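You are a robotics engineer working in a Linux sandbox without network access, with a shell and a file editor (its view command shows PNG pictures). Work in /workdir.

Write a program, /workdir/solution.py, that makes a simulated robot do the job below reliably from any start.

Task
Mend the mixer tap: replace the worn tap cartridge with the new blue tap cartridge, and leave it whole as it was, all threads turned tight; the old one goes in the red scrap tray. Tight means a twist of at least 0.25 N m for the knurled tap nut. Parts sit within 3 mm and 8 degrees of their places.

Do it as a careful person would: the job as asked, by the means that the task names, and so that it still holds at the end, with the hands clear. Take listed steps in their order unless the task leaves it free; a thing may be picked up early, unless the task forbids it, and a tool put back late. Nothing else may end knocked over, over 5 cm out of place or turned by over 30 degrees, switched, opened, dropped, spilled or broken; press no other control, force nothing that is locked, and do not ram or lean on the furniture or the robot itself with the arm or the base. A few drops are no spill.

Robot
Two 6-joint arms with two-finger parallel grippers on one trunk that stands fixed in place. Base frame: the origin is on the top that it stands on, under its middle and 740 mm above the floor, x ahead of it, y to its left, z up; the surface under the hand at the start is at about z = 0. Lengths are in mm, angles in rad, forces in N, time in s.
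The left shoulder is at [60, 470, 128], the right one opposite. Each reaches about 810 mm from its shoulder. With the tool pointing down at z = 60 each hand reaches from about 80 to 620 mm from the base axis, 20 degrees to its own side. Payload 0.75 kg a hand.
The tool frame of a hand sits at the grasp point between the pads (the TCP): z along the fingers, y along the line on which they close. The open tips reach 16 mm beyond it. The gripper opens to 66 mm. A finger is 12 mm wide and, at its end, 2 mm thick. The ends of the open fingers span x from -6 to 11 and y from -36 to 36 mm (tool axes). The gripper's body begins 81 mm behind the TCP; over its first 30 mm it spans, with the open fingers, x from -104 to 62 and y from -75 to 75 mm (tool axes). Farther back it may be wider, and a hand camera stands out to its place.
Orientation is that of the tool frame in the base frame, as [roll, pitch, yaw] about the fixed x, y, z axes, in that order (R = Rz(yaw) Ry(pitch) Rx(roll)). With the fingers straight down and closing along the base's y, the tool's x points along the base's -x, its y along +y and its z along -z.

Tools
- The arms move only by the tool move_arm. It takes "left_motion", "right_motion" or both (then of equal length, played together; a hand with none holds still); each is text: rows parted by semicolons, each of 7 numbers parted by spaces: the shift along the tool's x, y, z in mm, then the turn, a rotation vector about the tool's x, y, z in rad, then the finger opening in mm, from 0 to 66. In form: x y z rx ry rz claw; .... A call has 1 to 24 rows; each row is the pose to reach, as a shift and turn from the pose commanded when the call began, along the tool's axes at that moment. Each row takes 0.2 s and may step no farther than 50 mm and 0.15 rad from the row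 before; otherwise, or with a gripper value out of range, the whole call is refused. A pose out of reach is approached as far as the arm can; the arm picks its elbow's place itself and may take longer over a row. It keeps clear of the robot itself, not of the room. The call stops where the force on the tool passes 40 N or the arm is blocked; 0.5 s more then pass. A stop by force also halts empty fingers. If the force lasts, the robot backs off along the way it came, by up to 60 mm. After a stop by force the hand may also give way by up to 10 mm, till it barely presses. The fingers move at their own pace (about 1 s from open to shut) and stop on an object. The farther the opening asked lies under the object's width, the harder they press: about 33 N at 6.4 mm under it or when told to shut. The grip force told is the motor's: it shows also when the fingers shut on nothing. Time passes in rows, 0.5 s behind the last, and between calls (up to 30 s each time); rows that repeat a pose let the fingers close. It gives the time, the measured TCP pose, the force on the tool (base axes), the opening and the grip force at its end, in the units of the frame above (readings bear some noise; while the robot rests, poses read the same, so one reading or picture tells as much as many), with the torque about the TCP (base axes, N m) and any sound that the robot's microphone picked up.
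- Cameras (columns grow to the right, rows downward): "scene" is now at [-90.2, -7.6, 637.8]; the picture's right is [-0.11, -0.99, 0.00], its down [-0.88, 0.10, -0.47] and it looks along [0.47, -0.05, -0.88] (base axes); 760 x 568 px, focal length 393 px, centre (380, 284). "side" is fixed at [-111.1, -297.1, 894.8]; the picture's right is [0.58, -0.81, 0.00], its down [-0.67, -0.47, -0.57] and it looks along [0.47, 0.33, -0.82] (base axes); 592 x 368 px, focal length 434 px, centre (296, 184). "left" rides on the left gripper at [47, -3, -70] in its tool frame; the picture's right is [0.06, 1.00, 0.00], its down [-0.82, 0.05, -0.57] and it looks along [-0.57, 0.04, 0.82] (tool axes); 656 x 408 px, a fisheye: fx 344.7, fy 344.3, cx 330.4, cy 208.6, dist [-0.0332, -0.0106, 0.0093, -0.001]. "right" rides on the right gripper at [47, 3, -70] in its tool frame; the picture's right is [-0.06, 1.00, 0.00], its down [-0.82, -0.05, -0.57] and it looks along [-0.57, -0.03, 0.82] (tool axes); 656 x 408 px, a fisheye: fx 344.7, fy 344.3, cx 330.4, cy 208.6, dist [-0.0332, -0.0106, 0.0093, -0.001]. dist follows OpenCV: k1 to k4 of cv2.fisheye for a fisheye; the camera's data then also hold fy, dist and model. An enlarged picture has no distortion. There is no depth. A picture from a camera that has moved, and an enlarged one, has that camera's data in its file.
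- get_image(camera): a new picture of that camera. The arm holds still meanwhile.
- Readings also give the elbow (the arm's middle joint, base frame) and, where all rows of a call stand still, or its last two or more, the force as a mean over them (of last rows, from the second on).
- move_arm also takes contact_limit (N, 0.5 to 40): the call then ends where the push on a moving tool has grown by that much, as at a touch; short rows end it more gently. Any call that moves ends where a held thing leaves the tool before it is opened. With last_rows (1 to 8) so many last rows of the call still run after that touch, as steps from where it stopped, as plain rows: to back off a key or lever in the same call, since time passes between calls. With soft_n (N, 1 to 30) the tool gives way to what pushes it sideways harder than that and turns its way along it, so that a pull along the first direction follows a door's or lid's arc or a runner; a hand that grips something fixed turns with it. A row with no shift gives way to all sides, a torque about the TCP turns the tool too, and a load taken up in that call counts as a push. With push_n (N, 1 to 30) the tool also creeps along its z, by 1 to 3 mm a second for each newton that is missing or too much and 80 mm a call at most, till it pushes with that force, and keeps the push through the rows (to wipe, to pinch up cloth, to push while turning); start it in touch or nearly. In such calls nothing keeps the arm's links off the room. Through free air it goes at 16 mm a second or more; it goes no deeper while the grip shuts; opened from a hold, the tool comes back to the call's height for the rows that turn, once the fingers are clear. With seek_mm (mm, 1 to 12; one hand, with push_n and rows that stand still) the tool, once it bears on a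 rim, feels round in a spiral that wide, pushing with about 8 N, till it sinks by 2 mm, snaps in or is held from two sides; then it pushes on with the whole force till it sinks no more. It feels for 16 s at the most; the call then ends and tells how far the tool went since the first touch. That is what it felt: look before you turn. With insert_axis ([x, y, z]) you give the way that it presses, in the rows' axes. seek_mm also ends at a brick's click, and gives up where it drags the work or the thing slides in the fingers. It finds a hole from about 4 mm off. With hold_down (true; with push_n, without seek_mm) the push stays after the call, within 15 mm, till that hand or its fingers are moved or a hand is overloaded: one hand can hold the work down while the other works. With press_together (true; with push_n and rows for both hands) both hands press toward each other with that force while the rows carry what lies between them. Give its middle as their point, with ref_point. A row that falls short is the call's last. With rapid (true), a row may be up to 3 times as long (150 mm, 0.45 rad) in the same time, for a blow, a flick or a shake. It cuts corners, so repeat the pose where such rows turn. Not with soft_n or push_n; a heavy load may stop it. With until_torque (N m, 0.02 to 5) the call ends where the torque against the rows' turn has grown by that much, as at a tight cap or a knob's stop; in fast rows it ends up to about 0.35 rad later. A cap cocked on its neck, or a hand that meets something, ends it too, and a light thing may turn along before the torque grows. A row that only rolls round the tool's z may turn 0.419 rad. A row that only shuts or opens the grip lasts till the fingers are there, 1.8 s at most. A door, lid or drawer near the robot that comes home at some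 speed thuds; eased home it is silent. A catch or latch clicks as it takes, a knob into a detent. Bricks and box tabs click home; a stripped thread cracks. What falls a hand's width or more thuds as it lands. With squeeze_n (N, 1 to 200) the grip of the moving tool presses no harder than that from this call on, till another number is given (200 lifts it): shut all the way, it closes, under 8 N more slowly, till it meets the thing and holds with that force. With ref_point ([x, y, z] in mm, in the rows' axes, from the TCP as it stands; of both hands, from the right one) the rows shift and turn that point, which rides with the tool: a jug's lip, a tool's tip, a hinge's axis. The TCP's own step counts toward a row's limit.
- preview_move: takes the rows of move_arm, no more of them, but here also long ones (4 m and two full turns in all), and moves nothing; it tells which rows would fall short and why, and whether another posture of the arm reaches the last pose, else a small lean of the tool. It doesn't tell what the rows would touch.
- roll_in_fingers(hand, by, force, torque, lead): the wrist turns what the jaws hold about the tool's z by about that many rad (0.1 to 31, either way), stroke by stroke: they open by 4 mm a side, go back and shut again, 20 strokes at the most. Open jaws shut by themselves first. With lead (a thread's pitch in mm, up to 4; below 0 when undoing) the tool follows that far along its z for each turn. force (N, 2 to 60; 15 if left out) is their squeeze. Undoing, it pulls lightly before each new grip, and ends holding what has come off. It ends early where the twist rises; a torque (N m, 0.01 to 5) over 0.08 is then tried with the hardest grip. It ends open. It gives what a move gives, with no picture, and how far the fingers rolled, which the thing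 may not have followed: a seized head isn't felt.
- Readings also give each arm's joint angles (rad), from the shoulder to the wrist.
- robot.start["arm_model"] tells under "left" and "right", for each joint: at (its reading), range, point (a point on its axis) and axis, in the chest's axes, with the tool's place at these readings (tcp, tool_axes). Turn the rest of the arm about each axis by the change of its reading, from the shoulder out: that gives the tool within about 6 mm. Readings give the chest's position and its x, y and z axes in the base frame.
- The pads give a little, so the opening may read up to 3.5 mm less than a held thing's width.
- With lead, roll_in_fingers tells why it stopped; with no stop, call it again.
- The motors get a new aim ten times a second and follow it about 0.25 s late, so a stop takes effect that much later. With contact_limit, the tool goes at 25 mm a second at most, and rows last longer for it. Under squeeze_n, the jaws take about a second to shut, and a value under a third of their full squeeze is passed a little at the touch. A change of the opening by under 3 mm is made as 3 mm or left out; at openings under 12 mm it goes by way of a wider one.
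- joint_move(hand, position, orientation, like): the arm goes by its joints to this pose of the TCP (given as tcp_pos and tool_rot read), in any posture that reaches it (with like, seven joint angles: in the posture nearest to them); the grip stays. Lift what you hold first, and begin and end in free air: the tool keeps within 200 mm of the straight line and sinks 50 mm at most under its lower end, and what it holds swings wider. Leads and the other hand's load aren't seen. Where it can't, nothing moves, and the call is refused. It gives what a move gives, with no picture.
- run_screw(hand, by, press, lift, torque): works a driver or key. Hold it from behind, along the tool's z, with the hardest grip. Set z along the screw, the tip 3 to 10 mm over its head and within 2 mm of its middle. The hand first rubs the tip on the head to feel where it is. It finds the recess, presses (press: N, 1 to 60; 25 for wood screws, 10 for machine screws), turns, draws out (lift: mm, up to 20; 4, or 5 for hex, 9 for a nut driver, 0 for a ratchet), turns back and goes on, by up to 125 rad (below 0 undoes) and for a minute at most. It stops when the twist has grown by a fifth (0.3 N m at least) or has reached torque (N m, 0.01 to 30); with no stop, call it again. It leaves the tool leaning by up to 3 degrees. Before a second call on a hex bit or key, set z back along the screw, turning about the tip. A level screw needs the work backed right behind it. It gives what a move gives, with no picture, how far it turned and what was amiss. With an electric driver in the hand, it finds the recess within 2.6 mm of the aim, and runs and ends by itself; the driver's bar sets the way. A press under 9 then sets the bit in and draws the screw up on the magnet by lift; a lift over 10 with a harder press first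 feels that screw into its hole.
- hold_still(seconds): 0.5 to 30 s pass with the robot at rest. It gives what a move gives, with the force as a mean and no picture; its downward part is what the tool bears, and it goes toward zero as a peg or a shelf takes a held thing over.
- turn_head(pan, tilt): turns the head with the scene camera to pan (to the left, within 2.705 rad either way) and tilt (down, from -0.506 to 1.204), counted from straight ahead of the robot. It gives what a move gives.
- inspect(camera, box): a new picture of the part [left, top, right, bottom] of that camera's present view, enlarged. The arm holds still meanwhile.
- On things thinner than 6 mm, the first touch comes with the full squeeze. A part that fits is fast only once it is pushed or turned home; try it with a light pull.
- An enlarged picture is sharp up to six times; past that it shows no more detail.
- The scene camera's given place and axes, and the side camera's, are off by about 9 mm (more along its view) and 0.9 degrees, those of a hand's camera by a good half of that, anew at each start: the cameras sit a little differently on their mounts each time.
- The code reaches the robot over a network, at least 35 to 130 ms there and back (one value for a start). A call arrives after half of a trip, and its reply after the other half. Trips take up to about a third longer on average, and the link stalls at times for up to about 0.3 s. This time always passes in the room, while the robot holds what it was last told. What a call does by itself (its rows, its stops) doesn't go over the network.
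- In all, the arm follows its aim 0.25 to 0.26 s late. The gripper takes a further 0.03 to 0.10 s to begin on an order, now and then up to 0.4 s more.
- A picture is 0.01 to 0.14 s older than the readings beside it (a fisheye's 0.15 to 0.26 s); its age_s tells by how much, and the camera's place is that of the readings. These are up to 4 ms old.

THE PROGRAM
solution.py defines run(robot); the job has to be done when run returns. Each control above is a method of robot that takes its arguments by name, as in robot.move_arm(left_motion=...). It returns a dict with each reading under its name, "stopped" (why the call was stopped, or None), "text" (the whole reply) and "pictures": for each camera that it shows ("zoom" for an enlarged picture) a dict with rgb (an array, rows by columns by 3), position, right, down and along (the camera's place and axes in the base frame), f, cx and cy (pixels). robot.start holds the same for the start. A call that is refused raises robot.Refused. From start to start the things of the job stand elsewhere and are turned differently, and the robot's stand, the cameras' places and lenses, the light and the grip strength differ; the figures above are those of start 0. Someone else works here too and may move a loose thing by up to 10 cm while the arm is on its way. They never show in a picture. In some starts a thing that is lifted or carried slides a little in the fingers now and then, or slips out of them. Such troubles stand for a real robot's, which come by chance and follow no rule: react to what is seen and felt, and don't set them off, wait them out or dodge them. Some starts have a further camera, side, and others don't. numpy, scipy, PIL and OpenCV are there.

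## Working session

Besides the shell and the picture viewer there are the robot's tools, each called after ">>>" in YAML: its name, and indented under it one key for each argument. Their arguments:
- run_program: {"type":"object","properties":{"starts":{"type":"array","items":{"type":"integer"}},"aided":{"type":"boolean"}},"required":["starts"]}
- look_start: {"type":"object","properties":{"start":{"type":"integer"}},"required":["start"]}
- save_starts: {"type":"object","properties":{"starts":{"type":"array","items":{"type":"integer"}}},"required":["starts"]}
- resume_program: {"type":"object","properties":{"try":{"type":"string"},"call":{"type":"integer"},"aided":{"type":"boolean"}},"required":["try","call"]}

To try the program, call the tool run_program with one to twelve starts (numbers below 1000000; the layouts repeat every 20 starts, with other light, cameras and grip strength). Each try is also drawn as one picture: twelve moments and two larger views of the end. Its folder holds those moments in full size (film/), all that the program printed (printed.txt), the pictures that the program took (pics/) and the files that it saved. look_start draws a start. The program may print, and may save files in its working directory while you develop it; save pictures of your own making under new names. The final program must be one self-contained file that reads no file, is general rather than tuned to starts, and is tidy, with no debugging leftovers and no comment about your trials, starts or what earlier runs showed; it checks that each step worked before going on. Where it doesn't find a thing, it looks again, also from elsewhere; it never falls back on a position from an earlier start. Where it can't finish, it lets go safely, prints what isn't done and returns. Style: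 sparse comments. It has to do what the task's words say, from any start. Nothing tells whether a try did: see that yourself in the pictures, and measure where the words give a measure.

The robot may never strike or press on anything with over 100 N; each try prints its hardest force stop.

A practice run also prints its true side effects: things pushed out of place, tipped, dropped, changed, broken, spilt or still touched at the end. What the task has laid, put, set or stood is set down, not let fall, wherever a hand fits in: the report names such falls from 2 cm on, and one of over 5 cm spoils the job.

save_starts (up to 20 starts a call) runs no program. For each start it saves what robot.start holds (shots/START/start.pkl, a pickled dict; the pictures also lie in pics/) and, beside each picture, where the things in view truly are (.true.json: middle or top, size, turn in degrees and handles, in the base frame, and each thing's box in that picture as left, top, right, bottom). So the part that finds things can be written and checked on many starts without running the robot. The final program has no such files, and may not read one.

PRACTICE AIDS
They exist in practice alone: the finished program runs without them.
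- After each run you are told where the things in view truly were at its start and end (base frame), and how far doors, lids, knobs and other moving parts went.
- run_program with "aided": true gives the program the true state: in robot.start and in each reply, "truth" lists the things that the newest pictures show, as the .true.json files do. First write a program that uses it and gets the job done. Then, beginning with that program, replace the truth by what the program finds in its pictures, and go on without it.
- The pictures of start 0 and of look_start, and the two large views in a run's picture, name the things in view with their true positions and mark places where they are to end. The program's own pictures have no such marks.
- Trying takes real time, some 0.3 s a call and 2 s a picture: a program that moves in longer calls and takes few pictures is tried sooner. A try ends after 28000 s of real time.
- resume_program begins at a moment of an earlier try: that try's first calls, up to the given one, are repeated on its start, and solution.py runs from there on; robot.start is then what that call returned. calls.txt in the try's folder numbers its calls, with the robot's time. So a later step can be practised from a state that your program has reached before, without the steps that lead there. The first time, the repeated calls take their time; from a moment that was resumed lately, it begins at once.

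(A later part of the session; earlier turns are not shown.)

```bash
cd /workdir && cat src/c_arm.py src/e_parts.py src/f_scene.py
```

```text
# ---------------------------------------------------------------- the arm

class Arm:
    """One arm. T is its tool's true pose: the reading, corrected by what its camera has seen."""

    JOINTS = [0, 1, 3, 4, 5, 6]

    def __init__(self, robot, side):
        self.robot, self.side = robot, side
        model = robot.start["arm_model"][side]
        chest = pose(np.array(robot.start["chest axes"], float).T, robot.start["chest position"])
        self.points = apply(chest, model["point"])[self.JOINTS]
        self.directions = unit(np.array(model["axis"], float)[self.JOINTS]) @ chest[:3, :3].T
        self.zero, self.limits = np.array(model["at"])[self.JOINTS], np.array(model["range"])[self.JOINTS]
        self.shoulder = self.points[1]
        self.mount = self.load = self.held = None
        self.sightings, self.snapped = [], False
        self.errors = np.zeros(10)
        self.note(robot.start)
        self.claw = min(66.0, round(self.width))

    def note(self, reply):
        get = lambda name: reply[f"{self.side}_{name}"]
        self.reply = reply
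        read = pose(Rotation.from_euler("xyz", get("tool_rot")).as_matrix(), get("tcp_pos"))
        self.q = np.array(get("joint angles"), float)[self.JOINTS]
        self.force, self.torque = np.array(get("wrist_force")), np.array(get("wrist_torque"))
        self.width = get("grip_width")
        if heard := re.search(r"heard: .*(snap|pop)", reply["text"]):
            self.snapped = heard[1] == "snap"
        self.read, self.tool = read, inv(self.chain(self.q)[-1]) @ read
        self.T = self.true(self.q, self.tool, self.errors)
        return reply

    def chain(self, q):
        """How far each link has moved from where the model has it."""
        T, out = np.eye(4), []
        for R, point in zip(turn(self.directions * (q - self.zero)[:, None]), self.points):
            T = T @ pose(R, point - R @ point)
            out.append(T)
        return np.array(out)

    def true(self, q, tool, errors):
        return upright(errors[6:9], errors[9]) @ self.chain(q + errors[:6])[-1] @ tool

    def joints(self, T, q):
        """The joint readings, found from q on, at which the tool is truly at T; None if out of reach."""
        T, q = inv(upright(self.errors[6:9], self.errors[9])) @ T, q + self.errors[:6]
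        for _ in range(25):
            links = self.chain(q)
            d = gap(links[-1] @ self.tool, T)
            if norm(d * [1, 1, 1, 100, 100, 100]) < 0.02:
                return q - self.errors[:6]
            axes = np.einsum("kij,kj->ki", links[:, :3, :3], self.directions)
            points = np.einsum("kij,kj->ki", links[:, :3, :3], self.points) + links[:, :3, 3]
            step = np.linalg.lstsq(np.c_[np.cross(axes, T[:3, 3] - d[:3] - points), axes].T, d, rcond=None)[0]
            q = q + step / max(1, abs(step).max() / 0.4)
        return None

    def posture(self, T):
        """The joint readings for the tool at T with the elbow up and the wrist unflipped; None if too near a limit."""
        x, y = T[:2, 3] - self.shoulder[:2]
        bearing = np.arctan2(y, x)
        q = self.joints(T, np.array([bearing, 0.3, 1.2, 0, 1.6, bearing - np.arctan2(-T[0, 1], T[1, 1])]))
        if q is None:
            return None
        q[5] = wrap(q[5])
        margin = np.array([0.1, 0.1, 0.25, 1.3, 0.06, 0.05])
        return q if q[4] > 0.25 and (abs(q - self.limits.mean(1)) < np.ptp(self.limits, axis=1) / 2 - margin).all() else None

    def line(self, goal):
        """Poses on the straight line to the goal, turning the way round that the joints allow."""
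        q = self.posture(goal)
        if q is None:
            raise Trouble(f"the {self.side} arm does not reach far enough")
        count = 2 + int(max(norm(gap(self.T, goal)[:2]) / 25, abs(q - self.q).max() / 0.3))
        return [pose(self.true(self.q + t * (q - self.q), self.tool, self.errors)[:3, :3], blend(self.T, goal, t)[:3, 3])
                for t in np.linspace(0, 1, count)]

    def eased(self, path):
        """The poses, tilted back where the wrist does not bend that far."""
        q = self.q
        for T in path:
            for _ in range(20):
                q = q if (found := self.joints(T, q)) is None else found
                if found is None or q[4] < self.limits[4, 1] - 0.05:
                    break
                T = pose(turn(-0.04 * self.chain(q)[4, :3, :3] @ self.directions[4]) @ T[:3, :3], T[:3, 3])
            yield T

    def learn(self, camera, information):
        """Refits the joints' offsets to the camera poses seen so far; the newest counts most."""
        self.sightings = self.sightings[-7:] + [(self.q, self.tool, camera, np.linalg.cholesky(information).T)]
        prior = np.array([0.03] * 6 + [10, 10, 4, 0.02])
        drift = np.array([1.5] * 3 + [0.006] * 3)

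        def residuals(errors):
            out = [errors / prior]
            for age, (q, tool, seen, root) in enumerate(self.sightings[::-1]):
                E = inv(seen) @ self.true(q, tool, errors) @ self.mount
                e = np.r_[E[:3, 3], rotvec(E[:3, :3])]
                out.append(e / drift / 2 if age else root @ e)
            return np.concatenate(out)

        self.errors = least_squares(residuals, self.errors, x_scale=prior, max_nfev=8).x
        self.note(self.reply)

    def motion(self, rows):
        return {f"{self.side}_motion": "; ".join(" ".join(f"{v:.4f}" for v in row) for row in rows)}

    def play(self, rows, **options):
        reply = self.note(self.robot.move_arm(**self.motion(rows), **options))
        if self.load and self.width < max(self.claw + 2, self.held - 5):
            raise Lost(f"the {self.load.name} slipped out of the fingers")
        return reply

    def commands(self, path):
        """The poses to ask for so that the tool truly follows the path, as far as that is in reach."""
        q, out = self.q, []
        for T in path:
            q = self.joints(T, q)
            if q is None:
                break
            out.append(self.chain(q)[-1] @ self.tool)
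        return out

    def row(self, E):
        return [*E[:3, 3], *rotvec(E[:3, :3]), self.claw]

    def reaches(self, T):
        """Whether the tool gets there, with a margin, without meeting the robot's own body."""
        inward = pose(p=12 * unit((self.shoulder - T[:3, 3]) * [1, 1, 0]) - 8 * UP)
        path = self.commands([shift(z=max(0, 150 - T[2, 3])) @ P for P in self.line(T)[1:]]) + self.commands([inward @ T])
        path = path[::-1 - len(path) // 20][::-1]
        reply = self.robot.preview_move(**self.motion([self.row(inv(self.read) @ P) for P in path]))
        say("   preview", len(path), reply["text"][:300]) if "every row" not in reply["text"] else 0
        return not re.search(rf" {len(path)} \(row [^;]*body", reply["text"])

    def glide(self, *targets, step=30.0, rest=0, **options):
        """Through the poses in straight lines, easing in and out. False if stopped on the way."""
        corners = [self.T, *targets]
        legs = [max(norm(d[:3]) / step, norm(d[3:]) / 0.125, 1e-6) for d in map(gap, corners, corners[1:])]
        ends = np.r_[0, np.cumsum(legs)]
        ramp = [0.35, 0.7] if ends[-1] > 2.5 else []
        paces = np.array(ramp + [1.0] * int(np.ceil(ends[-1] - 2 * sum(ramp))) + ramp[::-1])
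        path = []
        for s in np.cumsum(paces) / paces.sum() * ends[-1]:
            k = min(np.searchsorted(ends, s) - 1, len(legs) - 1)
            path.append(blend(corners[k], corners[k + 1], (s - ends[k]) / legs[k]))
        start, wanted, path = self.read, len(path), self.commands(path)
        whole = len(path) == wanted
        path += path[-1:] * rest
        while path:
            count = len(path) if len(path) <= 23 else 18
            part, path = path[:count], path[count:]
            reply = self.play([self.row(inv(start) @ T) for T in part], **options)
            start = part[-1]
            if reply["stopped"] or "out of reach" in reply["text"]:
                return False
        return whole

    def roll(self, angle, pace=0.4, **options):
        """Turns the wrist alone; positive is clockwise as seen from above."""
        count = 1 + int(abs(angle) / pace)
        return self.play([[0, 0, 0, 0, 0, angle * (i + 1) / count, self.claw] for i in range(count)], **options)

    def settle(self, target, within=0.8, tries=5):
        """Corrects by the readings until the tool rests at the target."""
        for _ in range(tries):
            d = gap(self.T, target)
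            if norm(d[:3] * [1, 1, 0.4]) < within and norm(d[3:]) < 0.012 * within:
                return True
            if not self.glide(blend(self.T, target, 1.0 if norm(d[:3]) > 6 else 0.8), step=15):
                return False
        return False

    def descend(self, target, within=0.7):
        """Down in shrinking steps, so that the joints' friction keeps its sense while the aim is corrected."""
        for left in (14, 7, 3, 1):
            if left + 1.5 < apply(inv(self.T), target[:3, 3])[2] and not self.glide(target @ shift(z=-left), step=12):
                return False
        for _ in range(5):
            E = inv(self.T) @ target
            if norm(E[:2, 3]) < within and -3 < E[2, 3] < 2 and norm(rotvec(E[:3, :3])) < 0.015 * within:
                break
            overshoot, touching = -E[2, 3] * (-3 < E[2, 3] < 0), self.force[2] > 10
            if not self.glide(target @ shift(z=overshoot - 4 * touching)):
                return False
        return True

    def press(self, force, rows, **options):
        """Creeps straight down till it pushes with that force."""
        way = (inv(self.read) @ self.commands([shift(z=-5) @ self.T])[0])[:3, 3]
        return self.play([self.row(np.eye(4))] * rows, push_n=force, insert_axis=unit(way).tolist(), **options)

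    def fingers(self, opening, rest=0, **options):
        self.claw = opening
        return self.play([[0] * 6 + [opening]] * (1 + rest), **options)

    def picture(self, box):
        view = View(self.robot.inspect(camera=self.side, box=box)["pictures"]["zoom"])
        if self.mount is not None:
            view.T = self.T @ self.mount
        return view

    def calibrate(self):
        view = self.picture([140, 70, 520, 290])
        self.mount = fit_mount(view, inv(self.read) @ view.T, self.width)
        return self.mount is not None


NUT = Shape([(21.5, 0), (24.9, 0), (24.9, 26.2), (23.85, 27.3), (9.9, 27.3), (9.9, 24), (21.5, 24)])
RING = Shape([(10.3, 0), (14.9, 0), (14.9, 8.9), (14.4, 9.4), (10.3, 9.4)])
DOME = Shape([(26, 0), (28, 0), (28, 58.1), (25, 61.2), (8, 61.2), (8, 59), (26, 59)])
CARTRIDGE = Shape([(0, 0), (15.5, 0), (15.5, 39), (14.5, 40), (9, 40), (9, 53.2), (8, 54.2), (0, 54.2)],
                  [(-3.9, 3.9, 54.2, 80.3), (3.9, 3.9, 54.2, 80.3), (-19.3, 3.2, 16, 34.7), (-15, 3.2, 16, 34.7)])
LEVER = Shape([], [(-15.5, 15.1, 0, 19.4), (15.5, 15.1, 0, 19.4), (-83.3, 11.4, 15, 19.4), (-15.5, 14.9, 14, 19.4),
                   (-14.8, 14, 19.4, 20.5), (14.4, 14, 19.4, 20.5), (-82.2, 10.3, 19.4, 20.5), (-16.2, 13.8, 19.4, 20.5)],
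              [(2.5, 0, 4, 21.2), (2.5, 0, -4, 21.2)], 4.4 * np.array([(1, 1, 0), (1, -1, 0), (-1, -1, 0), (-1, 1, 0)]))
WHOLE_TAP = Shape([], [(-83.3, 11.4, 182, 187), (15.5, 15.1, 181, 187), (-124, 16, 75, 85.4), (-28, 16, 70, 85.4)])


def lug_angle(view, X):
    """By which quarter turn the pose of a cartridge that is seen from above misses its lug."""
    lug = np.array([[x, y, z] for x in (-18.5, -17.5) for y in (-2, 0, 2) for z in (18, 26, 34)])
    body = CARTRIDGE.lines[norm(CARTRIDGE.lines[:, :2], axis=1) < 15.6, :3]
    outline = cv2.convexHull(view.project(apply(X, body * [1.05, 1.05, 1])).astype(np.float32))
    scores = []
    for quarter in range(4):
        uv = view.project(apply(X @ spin(quarter * np.pi / 2), lug))
        clear = np.array([cv2.pointPolygonTest(outline, (u, v), False) < 0 for u, v in uv]) & view.shows(uv)
        scores.append((sample(view.mask("blue"), uv[None])[0, clear].sum() + 0.4) / (clear.sum() + 1))
    say("lug", np.array(scores))
    return np.argmax(scores) * np.pi / 2


class Part:
    """seat: its height on the tap; entry: how far above that it first meets a tight place; push: what seats it;
    grip: the point by which it is held when upright; waists: the same when tipped, the best first;
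    sides: the ways in which it can rest, each with the side to turn it onto next."""

    def __init__(self, name, shape, colour, seat, entry, push, grip, waists, sides):
        self.name, self.shape, self.colour = name, shape, colour
        self.seat, self.entry, self.push, self.waists = seat, entry, push, waists
        self.sides, self.after = [shape.resting(tipped) for tipped, _ in sides], [after for _, after in sides]
        self.grasp = downward(grip)
        self.opening = gape(self.width(self.grasp))
        self.round = not len(shape.bars)
        self.spot, self.side, self.last = None, 0, None

    def lay(self, X, side):
        self.spot, self.side, self.last = X, side, X[:3, 3]

    def spins(self, side):
        """Whether it looks the same however it is turned when it rests on that side."""
        return self.round and side != 1

    def width(self, grasp):
        """The opening at which the fingers hold it with the tool at that pose on it."""
        pads = block((0, 7, 3), (-33, 33, 133), (-8, 15, 7))
        return 2 * abs(pads[self.shape.contains(apply(grasp, pads)), 1]).max(initial=0)

    def grasps(self, side):
        """The ways to hold it as it rests: cost, the tool's pose on its spot, and the side to put it down on."""
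        frame = self.sides[side].frame
        if not side:
            quarters = (0,) if self.round else (0, 2) if self.shape is LEVER else (0, 1, -1, 2)
            for lean, quarter in itertools.product((0, 0.3, -0.3, 0.55, -0.55, 0.75, -0.75), quarters):
                cost = 10 * abs(lean) + abs(quarter) + 3 * bool(lean or quarter)
                yield cost, frame @ spin(quarter * np.pi / 2) @ self.grasp @ pitch(lean), 0
                if self.shape is LEVER:
                    yield cost + 12, frame @ pose(p=self.waists[1]) @ spin(quarter * np.pi / 2) @ downward(9 * UP) @ pitch(lean), 0
                elif self.shape is CARTRIDGE and abs(lean) > 0.5:
                    for eighth in (0, np.pi / 4):
                        yield cost + 12, frame @ spin(quarter * np.pi / 2 + eighth) @ downward(32 * UP) @ pitch(lean) @ shift(-3.5, 0, -9), 0
            return
        onward = frame[:3, :3] @ self.sides[self.after[side]].frame[2, :3]
        for rank, waist in enumerate(self.waists):
            above = downward(apply(frame, waist), np.arctan2(onward[1], onward[0]))
            for lean, yaw in itertools.product((0, 0.3, -0.3, 0.55, -0.55, 0.72, 0.8, -0.8), (0, np.pi)):
                grasp = above @ pitch(lean) @ spin(yaw) @ shift(-3.5, 0, -9)
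                if lean > 0.7 and not rank:
                    yield 8 - 10 * lean, grasp, self.after[side]
                else:
                    yield 20 + 10 * abs(lean) + 3 * rank, grasp, side


def gape(width):
    return min(66, max(30, width + 16))


def parts():
    """The tap's parts from the bottom up, and the new cartridge."""
    axial = lambda *heights: [z * UP for z in heights]
    two = [(np.eye(4), 0), (pitch(np.pi / 2), 0)]
    three = two + [(pitch(np.pi), 1)]
    five = [(pitch(-0.2), 0)] + three[1:] + [(bank(side * np.pi / 2) @ spin(side * 0.054), 1) for side in (-1, 1)]
    worn, new = (Part(name, CARTRIDGE, colour, 100, 28, 12, (2.5, 0, 73), axial(26, 8, 47, 68), two)
                 for name, colour in (("worn cartridge", "wood"), ("blue cartridge", "blue")))
    nut = Part("nut", NUT, "warm", 117, 13, 6, (0.5, 0, 20), axial(14), three)
    ring = Part("ring", RING, "red", 144, 10.5, 4, (2, 0, 17), axial(5), two)
    dome = Part("dome", DOME, "grey", 100, 44, 5, (2, 0, 48), axial(33, 12, 52), three)
    lever = Part("lever", LEVER, "grey", 167, 13.5, 18, (2, 0, 17), [(0, 0, 10), (-40, 0, 17.5), (-76, 0, 17.5)], five)
    return worn, nut, ring, dome, lever, new


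# ---------------------------------------------------------------- the table from the head

CELL = 4.0
TABLE = np.stack(np.meshgrid(np.arange(-100, 700, CELL), np.arange(-700, 700, CELL), [0.0], indexing="ij"), -1)[:, :, 0]


def from_above(view, colour, z=0.0):
    uv = view.project(TABLE + z * UP)
    return sample(view.mask(colour), uv) * view.shows(uv)


def cell(points):
    return (points[..., 1::-1] - TABLE[0, 0, 1::-1]) / CELL


def blobs(view, mask, z, least, most):
    """Middles of the mask's patches whose area, seen square on, lies between least and most."""
    count, labels, stats, middles = cv2.connectedComponentsWithStats(mask.astype(np.uint8))
    places = view.on_plane(middles[1:], z)
    depth = apply(inv(view.T), places)[:, 2]
    area = stats[1:, cv2.CC_STAT_AREA] * depth ** 3 / view.f ** 2 / norm(places - view.T[:3, 3], axis=1)
    return list(places[(area > least) & (area < most) & (depth > 0)])


def cleaned(mask, size):
    return cv2.morphologyEx(mask.astype(np.uint8), cv2.MORPH_OPEN, np.ones((size, size)))


def guess_board(view):
    """The board's pose, up to quarter turns, where wood lies inside its outline and mat outside."""
    wood, mat = (cv2.GaussianBlur(from_above(view, colour, BOARD[2]), (0, 0), 1) for colour in ("wood", "mat"))
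    places = TABLE[cv2.dilate(wood, np.ones((15, 15))) > 0.8][:, None]
    P, _, N = board_outline(np.zeros(3), 10)
    best = (0.3, None)
    for yaw in np.radians(np.arange(-45, 45, 5)) if len(places) else ():
        inner, outer = (cell(places + (P + s * N) @ turn(yaw * UP).T) for s in (-7, 12))
        score = (sample(wood, inner) * sample(mat, outer)).mean(1)
        if score.max() > best[0]:
            best = (score.max(), upright(places[score.argmax(), 0], yaw))
    return best[1]


def changes(view, before):
    """Where the view differs from an earlier one, leaving out where the mat has come free."""
    uv = view.within(before)
    mat, was_mat = view.mask("mat") > 0, sample(before.mask("mat"), uv) > 0.5
    d = cv2.GaussianBlur(view.log - sample(before.log, uv), (0, 0), 1)
    return (abs(d - np.median(d[mat & was_mat], 0)).max(-1) > 0.13) & before.shows(uv) & (was_mat | ~mat)


def distance(free):
    """For each cell of the table, how far it is to one that is not free."""
    return CELL * cv2.distanceTransform(free.astype(np.uint8), cv2.DIST_L2, 5)


def from_mat(view):
    return distance(cv2.medianBlur(from_above(view, "mat", 20), 3) < 0.5)


def from_leaflet(view):
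    bright = sample(view.light, view.project(TABLE)) > 0.7 * np.median(view.light[view.mask("mat") > 0])
    paper = cv2.blur(from_above(view, "grey") * bright, (21, 21)) > 0.47
    return distance(cleaned(cleaned(~paper, 25) == 0, 21) == 0)


def from_box(points, X, low, high):
    local = apply(inv(X), points)
    return norm(local - np.clip(local, low, high), axis=-1)


def hand_points(opening, slim=False):
    """Points on the fingers, the camera and the gripper's body, in the tool frame. The body is a box, or else its rail and bracket."""
    fingers = [[x, side * (opening / 2 + y), 16 - t] for t in np.linspace(0, 97, 20) for side in (-1, 1)
               for x in np.linspace(-1.6 - 0.167 * t, 8.7 + 0.249 * t, 3) for y in (0, 2 + 0.284 * t)]
    body = [block((-38, 38, 5), (-75, 75, 8), (-81, -121, 3)), block((-104, 62, 9), (-25, 25, 3), (-100, -160, 4))] if slim \
        else [block((-104, 62, 9), (-75, 75, 8), (-81, -141, 3))]
    return np.vstack([fingers, block((35, 70, 3), (-22, 22, 4), (-62, -81, 2)), *body])
```

```bash
cd /workdir && sed -n 1,360p src/g_job.py
```

```text
# ---------------------------------------------------------------- the job

WIDE = [110, 0, 550, 240]
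IN_HAND = (20, 0.5, 20, 0.008, 0.2, 0.02)
HEAD_POSES = ((-0.25, 1.1), (0.35, 1.1), (-0.8, 1.1))
TRAY, TRAY_FLOOR, LEAFLET = np.array([65.0, 75.0, 25.0]), 4.0, 265.0
POST = np.array([[[-60, -35, 0], [30, 35, 600]], [[-48, -48, 0], [48, 48, 20]]])
FOOT = np.array([[[-150, -100, 0], [100, 100, 18]], [[-65, -65, 0], [65, 65, 170]]])
Way = collections.namedtuple("Way", "arm spot grasp opening side")


class Job:
    def __init__(self, robot):
        self.robot, self.mishaps = robot, (Trouble, robot.Refused, ValueError)
        self.right, self.left = Arm(robot, "right"), Arm(robot, "left")
        self.parts = self.worn, self.nut, self.ring, self.dome, self.lever, self.new = parts()
        self.stack = list(self.parts[:-1])
        self.tap = self.tray = self.bare = self.leaflet = self.hold = self.perch = None
        self.head = np.eye(4)
        self.before, self.misses = [], []

    @property
    def top(self):
        return max([128] + [part.seat + part.shape.height for part in self.stack])

    def level(self, p):
        """The height of what a part at that place rests on: the board, the tray or the table."""
        within = lambda X, size: (abs(apply(inv(X), p)[:2]) < size[:2]).all()
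        return BOARD[2] * within(self.tap, BOARD) + TRAY_FLOOR * within(self.tray, TRAY)

    # ------------------------------------------------------------ looking with the head

    def scene(self, point=None, half=0):
        """The head's picture, or its enlargement round a point."""
        if point is None:
            view = self.overview = View(self.robot.get_image(camera="scene")["pictures"]["scene"])
            self.lens = view.T
            view.T = view.T @ self.head
            return view
        whole = self.overview
        r = half * whole.f / norm(point - whole.T[:3, 3]) * np.array([1.34, 1])
        c = np.clip(whole.project(point), r, np.array([whole.w, whole.h]) - r)
        view = View(self.robot.inspect(camera="scene", box=[int(a) for a in (*(c - r), *(c + r))])["pictures"]["zoom"])
        view.T = whole.T @ inv(self.lens) @ view.T
        view.fresh = sample(whole.fresh, view.within(whole))
        return view

    def head_views(self):
        for pan, tilt in HEAD_POSES:
            self.robot.turn_head(pan=pan, tilt=tilt)
            self.robot.hold_still(seconds=0.5)
            yield self.scene()

    def look_round(self, look, name):
        for view in self.head_views():
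            if (found := look(view)) is not None:
                return found
        raise Trouble(f"the {name} was not found")

    def find_tap(self, whole):
        board = guess_board(whole)
        if board is None:
            return None
        view, found = self.scene(board[:3, 3] + 60 * UP, 150), []
        for quarter in range(4):
            fit = fit_board(view, inv(board @ spin(quarter * np.pi / 2)) @ view.T, 2, False)
            if fit:
                seen = view.T @ inv(fit[0])
                found.append((seen, fit_shape(view, WHOLE_TAP, seen, seen, np.array([1, 1, 1, 0.01, 0.01, 0.02]))[1]))
        say("tap candidates", [(round(f[1], 2), show(f[0])) for f in found])
        if not found:
            return None
        seen = best(found)[0]
        tap = upright(seen[:3, 3] * [1, 1, 0], heading(seen))
        self.head = inv(self.lens) @ tap @ inv(seen) @ self.lens
        return tap

    def align(self):
        """A hand finds the tap's place better than the head does, so the head's view is shifted to agree."""
        arm = self.right
        for x, y in ((-15, 0), (-55, 0), (-15, -45), (-15, 45)):
            arm.glide(*arm.line(self.tap @ downward([x, y, 285])), rest=1)
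            view = arm.picture(WIDE)
            if fit := fit_board(view, inv(self.tap) @ view.T, 13, True):
                error = pose(p=gap(self.tap @ fit[0], view.T)[:3] * [0.75, 0.75, 0])
                self.tap, self.head = error @ self.tap, inv(self.lens) @ error @ self.lens @ self.head
                say("   aligned", error[:3, 3], x, y, show(self.tap))
                arm.learn(self.tap @ fit[0], fit[1])
                return arm.glide(*arm.line(self.lookout(arm)), rest=1)
        raise Trouble("the hand camera does not show the tap's board")

    def find_tray(self, whole):
        for place in blobs(whole, whole.mask("red"), 10, 9000, 40000):
            return upright(place * [1, 1, 0], heading(self.tap))
        return None

    # ------------------------------------------------------------ finding a loose part

    def suspects(self, view, part, before=None):
        """Where something shows that is not accounted for, nearest first to where the part last was."""
        board, tray, *others = (view.covered(apply(X, block(*zip(low - 2, high + 2, (2, 2, 2))))) for X, low, high in self.boxes(part))
        plain = view.mask("mat") + board * view.mask("wood") + tray * view.mask("red") > 0
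        fresh = (~plain if before is None else changes(view, before)) & ~np.any(others, 0)
        own = view.mask("brass" if part.colour in ("warm", "wood") else part.colour) > 0
        view.fresh = cv2.dilate(cleaned(fresh, 2), np.ones((7, 7) if view is self.overview else (25, 25))).astype(np.float32)
        places = []
        for mask in (own & fresh & ~plain, fresh):
            for place in blobs(view, cleaned(mask, 3), 20, 120, 7500):
                likely = before is not None or place[0] > 0 and norm(place) > 90 and sample(self.leaflet, cell(place)[None, None]) > 0
                if likely and norm(place - self.tap[:3, 3]) < 600 and all(norm(place - p) > 20 for p in places):
                    places.append(place)
        return sorted(places, key=lambda p: norm(p - part.last))[:5]

    def examine(self, view, part, place, rests, tilt):
        """How the part fits best near that place on each of its sides: quality, spot and side. rests: heights and slants to try."""
        found, own = [], view.mask(part.colour) * view.fresh * view.covered(place + block(*[(-45, 45, 2)] * 2, (0, 0, 1)))
        for side, shape in enumerate(part.sides):
            centre, guesses = (shape.points.min(0) + shape.points.max(0)) / 2, []
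            for height, slant in rests:
                seen = pose(turn(slant), view.on_plane(view.project(place), height + centre[2]))
                for yaw in [heading(self.tap)] if part.spins(side) else np.arange(0, 2 * np.pi, 7 / norm(shape.points - centre, axis=1).max()):
                    guesses.append(scan(view, shape, seen @ spin(yaw) @ shift(*-centre), (21, 21, 0, 0, 0, 0), 3.5))
            for guess, _ in sorted(guesses, key=lambda g: -g[1])[:4]:
                span = (4, 4, 0, 0, 0, 0 if part.spins(side) else 0.15)
                X, quality = fit_part(view, shape, part.colour, guess, span, (20, 20, 1, tilt, tilt, 1 if span[5] else 0.001))
                quality *= 0.6 + 0.4 * own[view.covered(apply(X, 1.1 * shape.points - 0.1 * centre))].sum() / (own.sum() + 1)
                doubt = 0.1 * sum(norm(apply(X, centre) - T[:3, 3]) < 30 for T in self.misses)
                if guess[2, 2] > 0.999:
                    X = upright([*X[:2, 3], self.level(apply(X, centre))], heading(X))
                    doubt += 0.2 * (abs(X[2, 3] - guess[2, 3]) > 5)
                found.append((quality - min(doubt, 0.2) - 0.4 * (tilt - 0.02), X, side))
        say("search", part.name, place, tilt, " ".join(f"{max(f[0] for f in found if f[2] == k):.2f}" for k in range(len(part.sides))), show(max(found, key=lambda f: f[0])[1]), self.robot.true(part))
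        return found

    def poses(self, view, part, place, tilt):
        """Fits of the part near that place: lying level, or else leaning on the board's edge."""
        levels = {self.level(place + d) for d in block((-15, 15, 2), (-15, 15, 2), (0, 0, 1))}
        found = self.examine(view, part, place, [(level, 0 * UP) for level in levels], tilt)
        p = apply(inv(self.tap), place)[:2]
        k = np.argmax(abs(p) - BOARD[:2])
        if abs(abs(p[k]) - BOARD[k]) < 35 and max(fit[0] for fit in found) < 0.58:
            edge = np.cross(UP, np.sign(p[k]) * self.tap[:3, k])
            found += self.examine(view, part, place, [(BOARD[2] / 2, angle * edge) for angle in (0.22, 0.45)], 0.15)
        return found

    def sightings(self, part):
        """Fits of the part at all that may be it, as seen by the head and then by the hands."""
        for view, before in zip(self.head_views(), self.before):
            for reference in (before, None) if part is self.new else (before,):
                for place in self.suspects(view, part, reference):
                    yield self.poses(self.scene(place, 80), part, place, 0.02)
        for arm, x, y in ((self.right, -60, -110), (self.right, -60, 90), (self.right, -190, -130), (self.left, -90, 200)):
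            above = self.tap @ downward([x, y, 260])
            if arm.posture(above) is not None:
                self.travel(arm, above)
                view = arm.picture(WIDE)
                self.park(arm)
                for place in self.suspects(view, part):
                    yield self.poses(view, part, place, 0.04)

    def search(self, part):
        self.park(self.right)
        self.park(self.left)
        found = [(0.3, None, 0)]
        for count, fits in enumerate(self.sightings(part)):
            found = sorted(found + fits, key=lambda fit: -fit[0])
            if found[0][0] > max(0.45, 0.62 - 0.03 * count):
                break
        self.robot.turn_head(pan=HEAD_POSES[0][0], tilt=HEAD_POSES[0][1])
        if found[0][1] is None:
            raise Trouble(f"the {part.name} was not found")
        part.lay(*found[0][1:])

    # ------------------------------------------------------------ looking with a hand

    def sight(self):
        """A hand picture over the tap; the board in it corrects the arm's pose."""
        arm = self.right
        view = arm.picture(WIDE)
        fit = fit_board(view, inv(self.tap) @ view.T, 3, self.lever not in self.stack + [arm.load])
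        before = arm.T
        if fit:
            arm.learn(self.tap @ fit[0], fit[1])
            view.T = arm.T @ arm.mount
        say("   sight", "jump " + str(gap(before, arm.T)[:3]) if fit else "NO BOARD", "tool", show(inv(self.tap) @ arm.T @ pose(DOWN)))
        return view

    def in_hand(self, arm, view):
        """Measures how the part sits in the fingers, for it may slide."""
        part, fits = arm.load, [(arm.T @ self.hold, 0.38)]
        for sunk, span, doubt in ((0, (3, 0, 3, 0, 0.08, 0), 0), (9, (7, 0, 14, 0, 0.16, 0), 0.04), (5, (10, 0, 18, 0, 0.6, 0), 0.06)):
            X, quality = fit_part(view, part.shape, part.colour, shift(z=-sunk) @ arm.T @ self.hold, span, IN_HAND)
            fits.append((X, quality - doubt))
            if best(fits)[1] > 0.52:
                break
        self.hold = inv(arm.T) @ best(fits)[0]
        say("   in hand", part.name, show(part.grasp @ self.hold), round(best(fits)[1], 2), "at", show(inv(self.tap) @ best(fits)[0]), self.robot.true(part, self.tap), [round(float(f[1]), 2) for f in fits[1:]])

    def on_table(self, arm, view, part, guess, reach):
        spins = part.spins(part.side)
        tilt = 0.1 if guess[2, 2] < 0.99 else 0.012 if arm.sightings and arm.T[2, 2] < -0.93 else 0.05
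        *span, yaw = (reach, reach, reach / 3, 0, 0, min(0.2, reach / 60)) if arm.sightings else (40, 40, 7, 0.05, 0.05, 0.01)
        X, quality = fit_part(view, part.sides[part.side], part.colour, guess, (*span, 0 if spins else yaw),
                              (20, 20, 20, tilt, tilt, 0.001 if spins else 1))
        say("   on table", part.name, show(X), round(quality, 2), self.robot.true(part))
        if quality < (0.33 if part.side else 0.4):
            return None
        if not arm.sightings:
            arm.learn(guess @ inv(X) @ view.T, np.diag([0.1] * 3 + [4000] * 3))
            X, view.T = arm.T @ arm.mount @ inv(view.T) @ X, arm.T @ arm.mount
        return X

    def on_tap(self, part, leans=()):
        """Looks down on the tap for the part: its pose on or above its seat, perhaps with one of the leans, or None."""
        self.travel(self.right, self.tap @ downward([0, 0, np.clip(self.right.T[2, 3], self.top + 35, self.top + 75)]))
        view, yaw, shape = self.sight(), 0.0 if part.round else 1.0, part.shape
        fit = lambda guess, reach, tilt: fit_part(view, shape, part.colour, guess, (reach, reach, 4, 0, 0, yaw * reach / 20),
                                                  (20, 20, 20, tilt, tilt, yaw + 0.001))
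        X, quality = fit(self.tap @ shift(z=part.seat), 3, 0.01)
        if quality < 0.6:
            raised = [self.tap @ shift(z=part.seat + height) for height in np.arange(4, part.entry + 24, 8)]
            cocked = [scan(view, shape, T @ pose(p=shape.middle) @ spin(a) @ pitch(lean) @ spin(-a) @ pose(p=-shape.middle), (21, 21, 0, 0, 0, 0), 3.5)
                      for T in raised for lean in leans for a in np.arange(8) * np.pi / 4]
            raised += [T for T, _ in sorted(cocked, key=lambda guess: -guess[1])[:6]]
            X, quality = best([(X, quality + 0.1)] + [fit(T, 7, 0.1) for T in raised])
        say("   SEATED", part.name, show(inv(self.tap @ shift(z=part.seat)) @ X), round(quality, 2), self.robot.true(part, self.tap))
        return X if quality - 0.1 * sum(norm(gap(X, T)[:3]) < 8 for T in self.misses) > 0.53 else None

    # ------------------------------------------------------------ room

    def boxes(self, part):
        """What stands about, other than the part: each a pose with the low and the high corner."""
        column = np.array([28, 28, self.top])
        fixed = [(self.tap, BOARD * [-1, -1, 0], BOARD), (self.tray, TRAY * [-1, -1, 0], TRAY),
                 (self.tap, column * [-1, -1, 0], column), (self.tap, SPOUT * [1, -1, 0.7], SPOUT * [0, 1, 1])]
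        loose = [(p.spot, p.sides[p.side].points) for p in self.parts if p.spot is not None and p is not part]
        loose += [(self.tap @ shift(z=self.lever.seat), LEVER.points)] * (self.lever in self.stack)
        return fixed + [(X, points.min(0), points.max(0)) for X, points in loose]

    def obstacles(self, part):
        """The same with the robot's own post and its arms' feet."""
        feet = [(pose(p=arm.shoulder * [1, 1, 0]), *box) for arm in (self.right, self.left) for box in FOOT]
        return self.boxes(part) + feet + [(np.eye(4), *box) for box in POST]

    def room(self, T, opening, part, slim=False):
        """How far the hand at T keeps from everything but the part; the fingers may come close to what is under them."""
        points = apply(T, hand_points(opening, slim))
        if points[:, 2].min() < -1 or not from_box(points + UP, self.tap, -BOARD, BOARD).all():
            return 0.0
        points[:, 2] += 8 * (points[:, 2] < 30)
        return min(sample(self.leaflet, cell(points)[None]).min(), *(from_box(points, *box).min() for box in self.obstacles(part)))

    def stance(self, part, side):
        """The held part's pose on a spot from which it comes to rest on that side, without the hand leaning too far."""
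        rest = part.sides[side].frame
        fingers = (rest @ inv(self.hold))[:3, 2]
        for lean in (0.78, 0.65, 0.5, 0.35):
            excess = max(0, np.arccos(-fingers[2].clip(-1, 1)) - lean)
            frame = part.shape.resting(pose(turn(excess * unit(np.cross(UP, fingers) + 1e-9))) @ rest).frame
            if apply(frame @ inv(self.hold), hand_points(66))[:, 2].min() > -2:
                break
        return frame

    def spot_costs(self, part, arms):
        """For each cell of the table: the room round it, and what speaks against putting the part there."""
        view = self.scene()
        things = sum(from_above(view, colour) for colour in ("blue", "red", "warm")) > 0.5
        free = (self.bare & ~things) | (from_above(view, "mat") > 0.5)
        room = distance(cv2.medianBlur(free.astype(np.uint8), 3))
        for X, low, high in self.obstacles(part):
            room = np.minimum(room, from_box(TABLE, X, low - 200 * UP, high + 200 * UP))
        away = norm(TABLE - self.tap[:3, 3], axis=-1)
        tail = np.min([sample(room, cell(TABLE - x * self.tap[:3, 0])) + x / 4 for x in (0, 35, 70)], 0) if part is self.lever else room
        short = lambda value, least: np.maximum(0, least - value)
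        cost = 0.6 * away + 1.2 * short(away, 170) + 2 * short(tail, 65) + 20 * short(tail, 42) + short(TABLE[..., 0], 100)
        cost += short(self.leaflet, 145) + 20 * short(self.leaflet, 110) + 20 * short(norm(TABLE, axis=-1), 140)
        for arm in arms:
            reach = norm((TABLE - arm.shoulder)[..., :2], axis=-1)
            cost += 2 * short(-reach, -420) + 20 * short(-reach, -540) + short(reach, 270) + 20 * short(reach, 220)
        return room, cost

    def free_spot(self, part, side, arms):
        """Where the held part can rest on that side with room for the hand, now and when it is taken up again."""
        room, cost = self.spot_costs(part, arms)
        grasp = self.stance(part, side) @ inv(self.hold)
        for index in np.argsort(cost, axis=None)[:4000:8]:
            for yaw in (0, 1, -1, 2, -2, 3, -3, 4)[:8 if side or grasp[2, 2] > -0.8 else 1]:
                X = upright(TABLE.reshape(-1, 3)[index], heading(self.tap) + yaw * np.pi / 4)
                if sample(room, cell(apply(X, part.sides[side].points))[None]).min() > 12 \
                        and self.room(shift(z=4) @ X @ grasp, 66 if side else part.opening, part) > 14 \
                        and all(arms[0].posture(shift(z=z) @ X @ grasp) is not None for z in (0, 70)) \
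                        and any(way.side == part.after[side] for way in self.ways(part, X, side, arms[-1:])):
                    say("   spot", show(X), cost.flat[index])
                    return X
        raise Trouble(f"there is no room for the {part.name}")

    # ------------------------------------------------------------ moving

    def travel(self, arm, goal):
        """To the goal, over whatever stands in between."""
        points = np.vstack([hand_points(arm.claw)] + ([apply(self.hold, arm.load.shape.points)] if arm.load else []))
        for margin in (0, 40):
            path = arm.line(goal)
            for T in path:
                P = apply(T, points)
                floor = np.maximum(46 if arm.load else 105, LEAFLET + 24 - 8 * np.maximum(0, sample(self.leaflet, cell(P)[None])[0] - 15))
                for X, low, high in self.boxes(arm.load):
                    aside = from_box(P, X, low - 999 * UP, high + 999 * UP)
                    floor = np.maximum(floor, X[2, 3] + high[2] + 24 - 2 * np.maximum(0, aside - 30))
                wrist = apply(T, [0, 0, -200]) - arm.shoulder
                highest = np.sqrt(max(0, 585 ** 2 - wrist[:2] @ wrist[:2])) - wrist[2]
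                T[2, 3] += min(max(0, (floor + margin - P[:, 2]).max()), highest)
            if arm.glide(*(arm.eased(path) if len(path) > 2 else []), goal, rest=1) or norm(gap(arm.T, goal)[:3]) < 12:
                return
            say("! travel", arm.reply["text"][-200:])
            done = np.argmin([norm(gap(arm.T, T) * [1, 1, 1, 80, 80, 80]) for T in path])
            arm.glide(*list(arm.eased(path[:max(1, done)]))[::-1], rest=1)
        raise Trouble(f"the {arm.side} arm was stopped on its way")

    @staticmethod
    def lookout(arm):
        return downward([280, np.sign(arm.shoulder[1]) * 410, 300])

    def park(self, arm):
        if norm(gap(arm.T, self.lookout(arm))[:3]) > 100:
            self.travel(arm, self.lookout(arm))

    def grip(self, arm, part, grasp):
        """Asks the fingers no farther shut than their full force needs."""
        width = part.width(grasp)
        arm.fingers(width - 10 if width > 22 else 0, 1)
        self.hold, arm.held = inv(grasp), arm.width
        arm.load = part if max(2.5, width - 5) < arm.width < width + 6.5 else None
        return arm.load is not None

    @staticmethod
    def let_go(arm, opening, lift):
        before, arm.load = arm.T, None
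        arm.fingers(opening, 1)
        arm.glide(before @ shift(z=-lift), step=12, rest=1)

    # ------------------------------------------------------------ on the table

    def ways(self, part, spot, side, arms, cramped=False):
        """The ways to pick the part up that leave room for the hand and suit the joints, the best first."""
        options, turns = [], np.arange(-5, 7) * np.pi / 6 if part.spins(side) else [0]
        offsets = [(0, 0, 0)] + [(-4, 0, 0), (4, 0, 0)] * cramped
        for (cost, grasp, after), offset in itertools.product(part.grasps(side), offsets):
            grasp = grasp @ shift(*offset)
            width = part.width(inv(part.sides[side].frame) @ grasp)
            for angle, opening in itertools.product(turns, {gape(width), min(66, width + 10)}):
                X = spot @ spin(angle)
                room = self.room(X @ grasp, opening, part, cramped)
                if room > 1:
                    tried = sum(norm(gap(X @ grasp, other) * [1, 1, 1, 60, 60, 60]) < 25 for other in self.misses)
                    total = cost + norm(offset) + abs(angle) / 2 + 6 * tried + 3 * max(0, 7 - room) + (width - opening) / 8
                    options += [(total + 8 * i, Way(arm, X, grasp, opening, after)) for i, arm in enumerate(arms)]
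        for _, way in sorted(options, key=lambda option: option[0]):
            if all(way.arm.posture(way.spot @ way.grasp @ shift(z=-height)) is not None for height in (0, 85)):
                yield way
```

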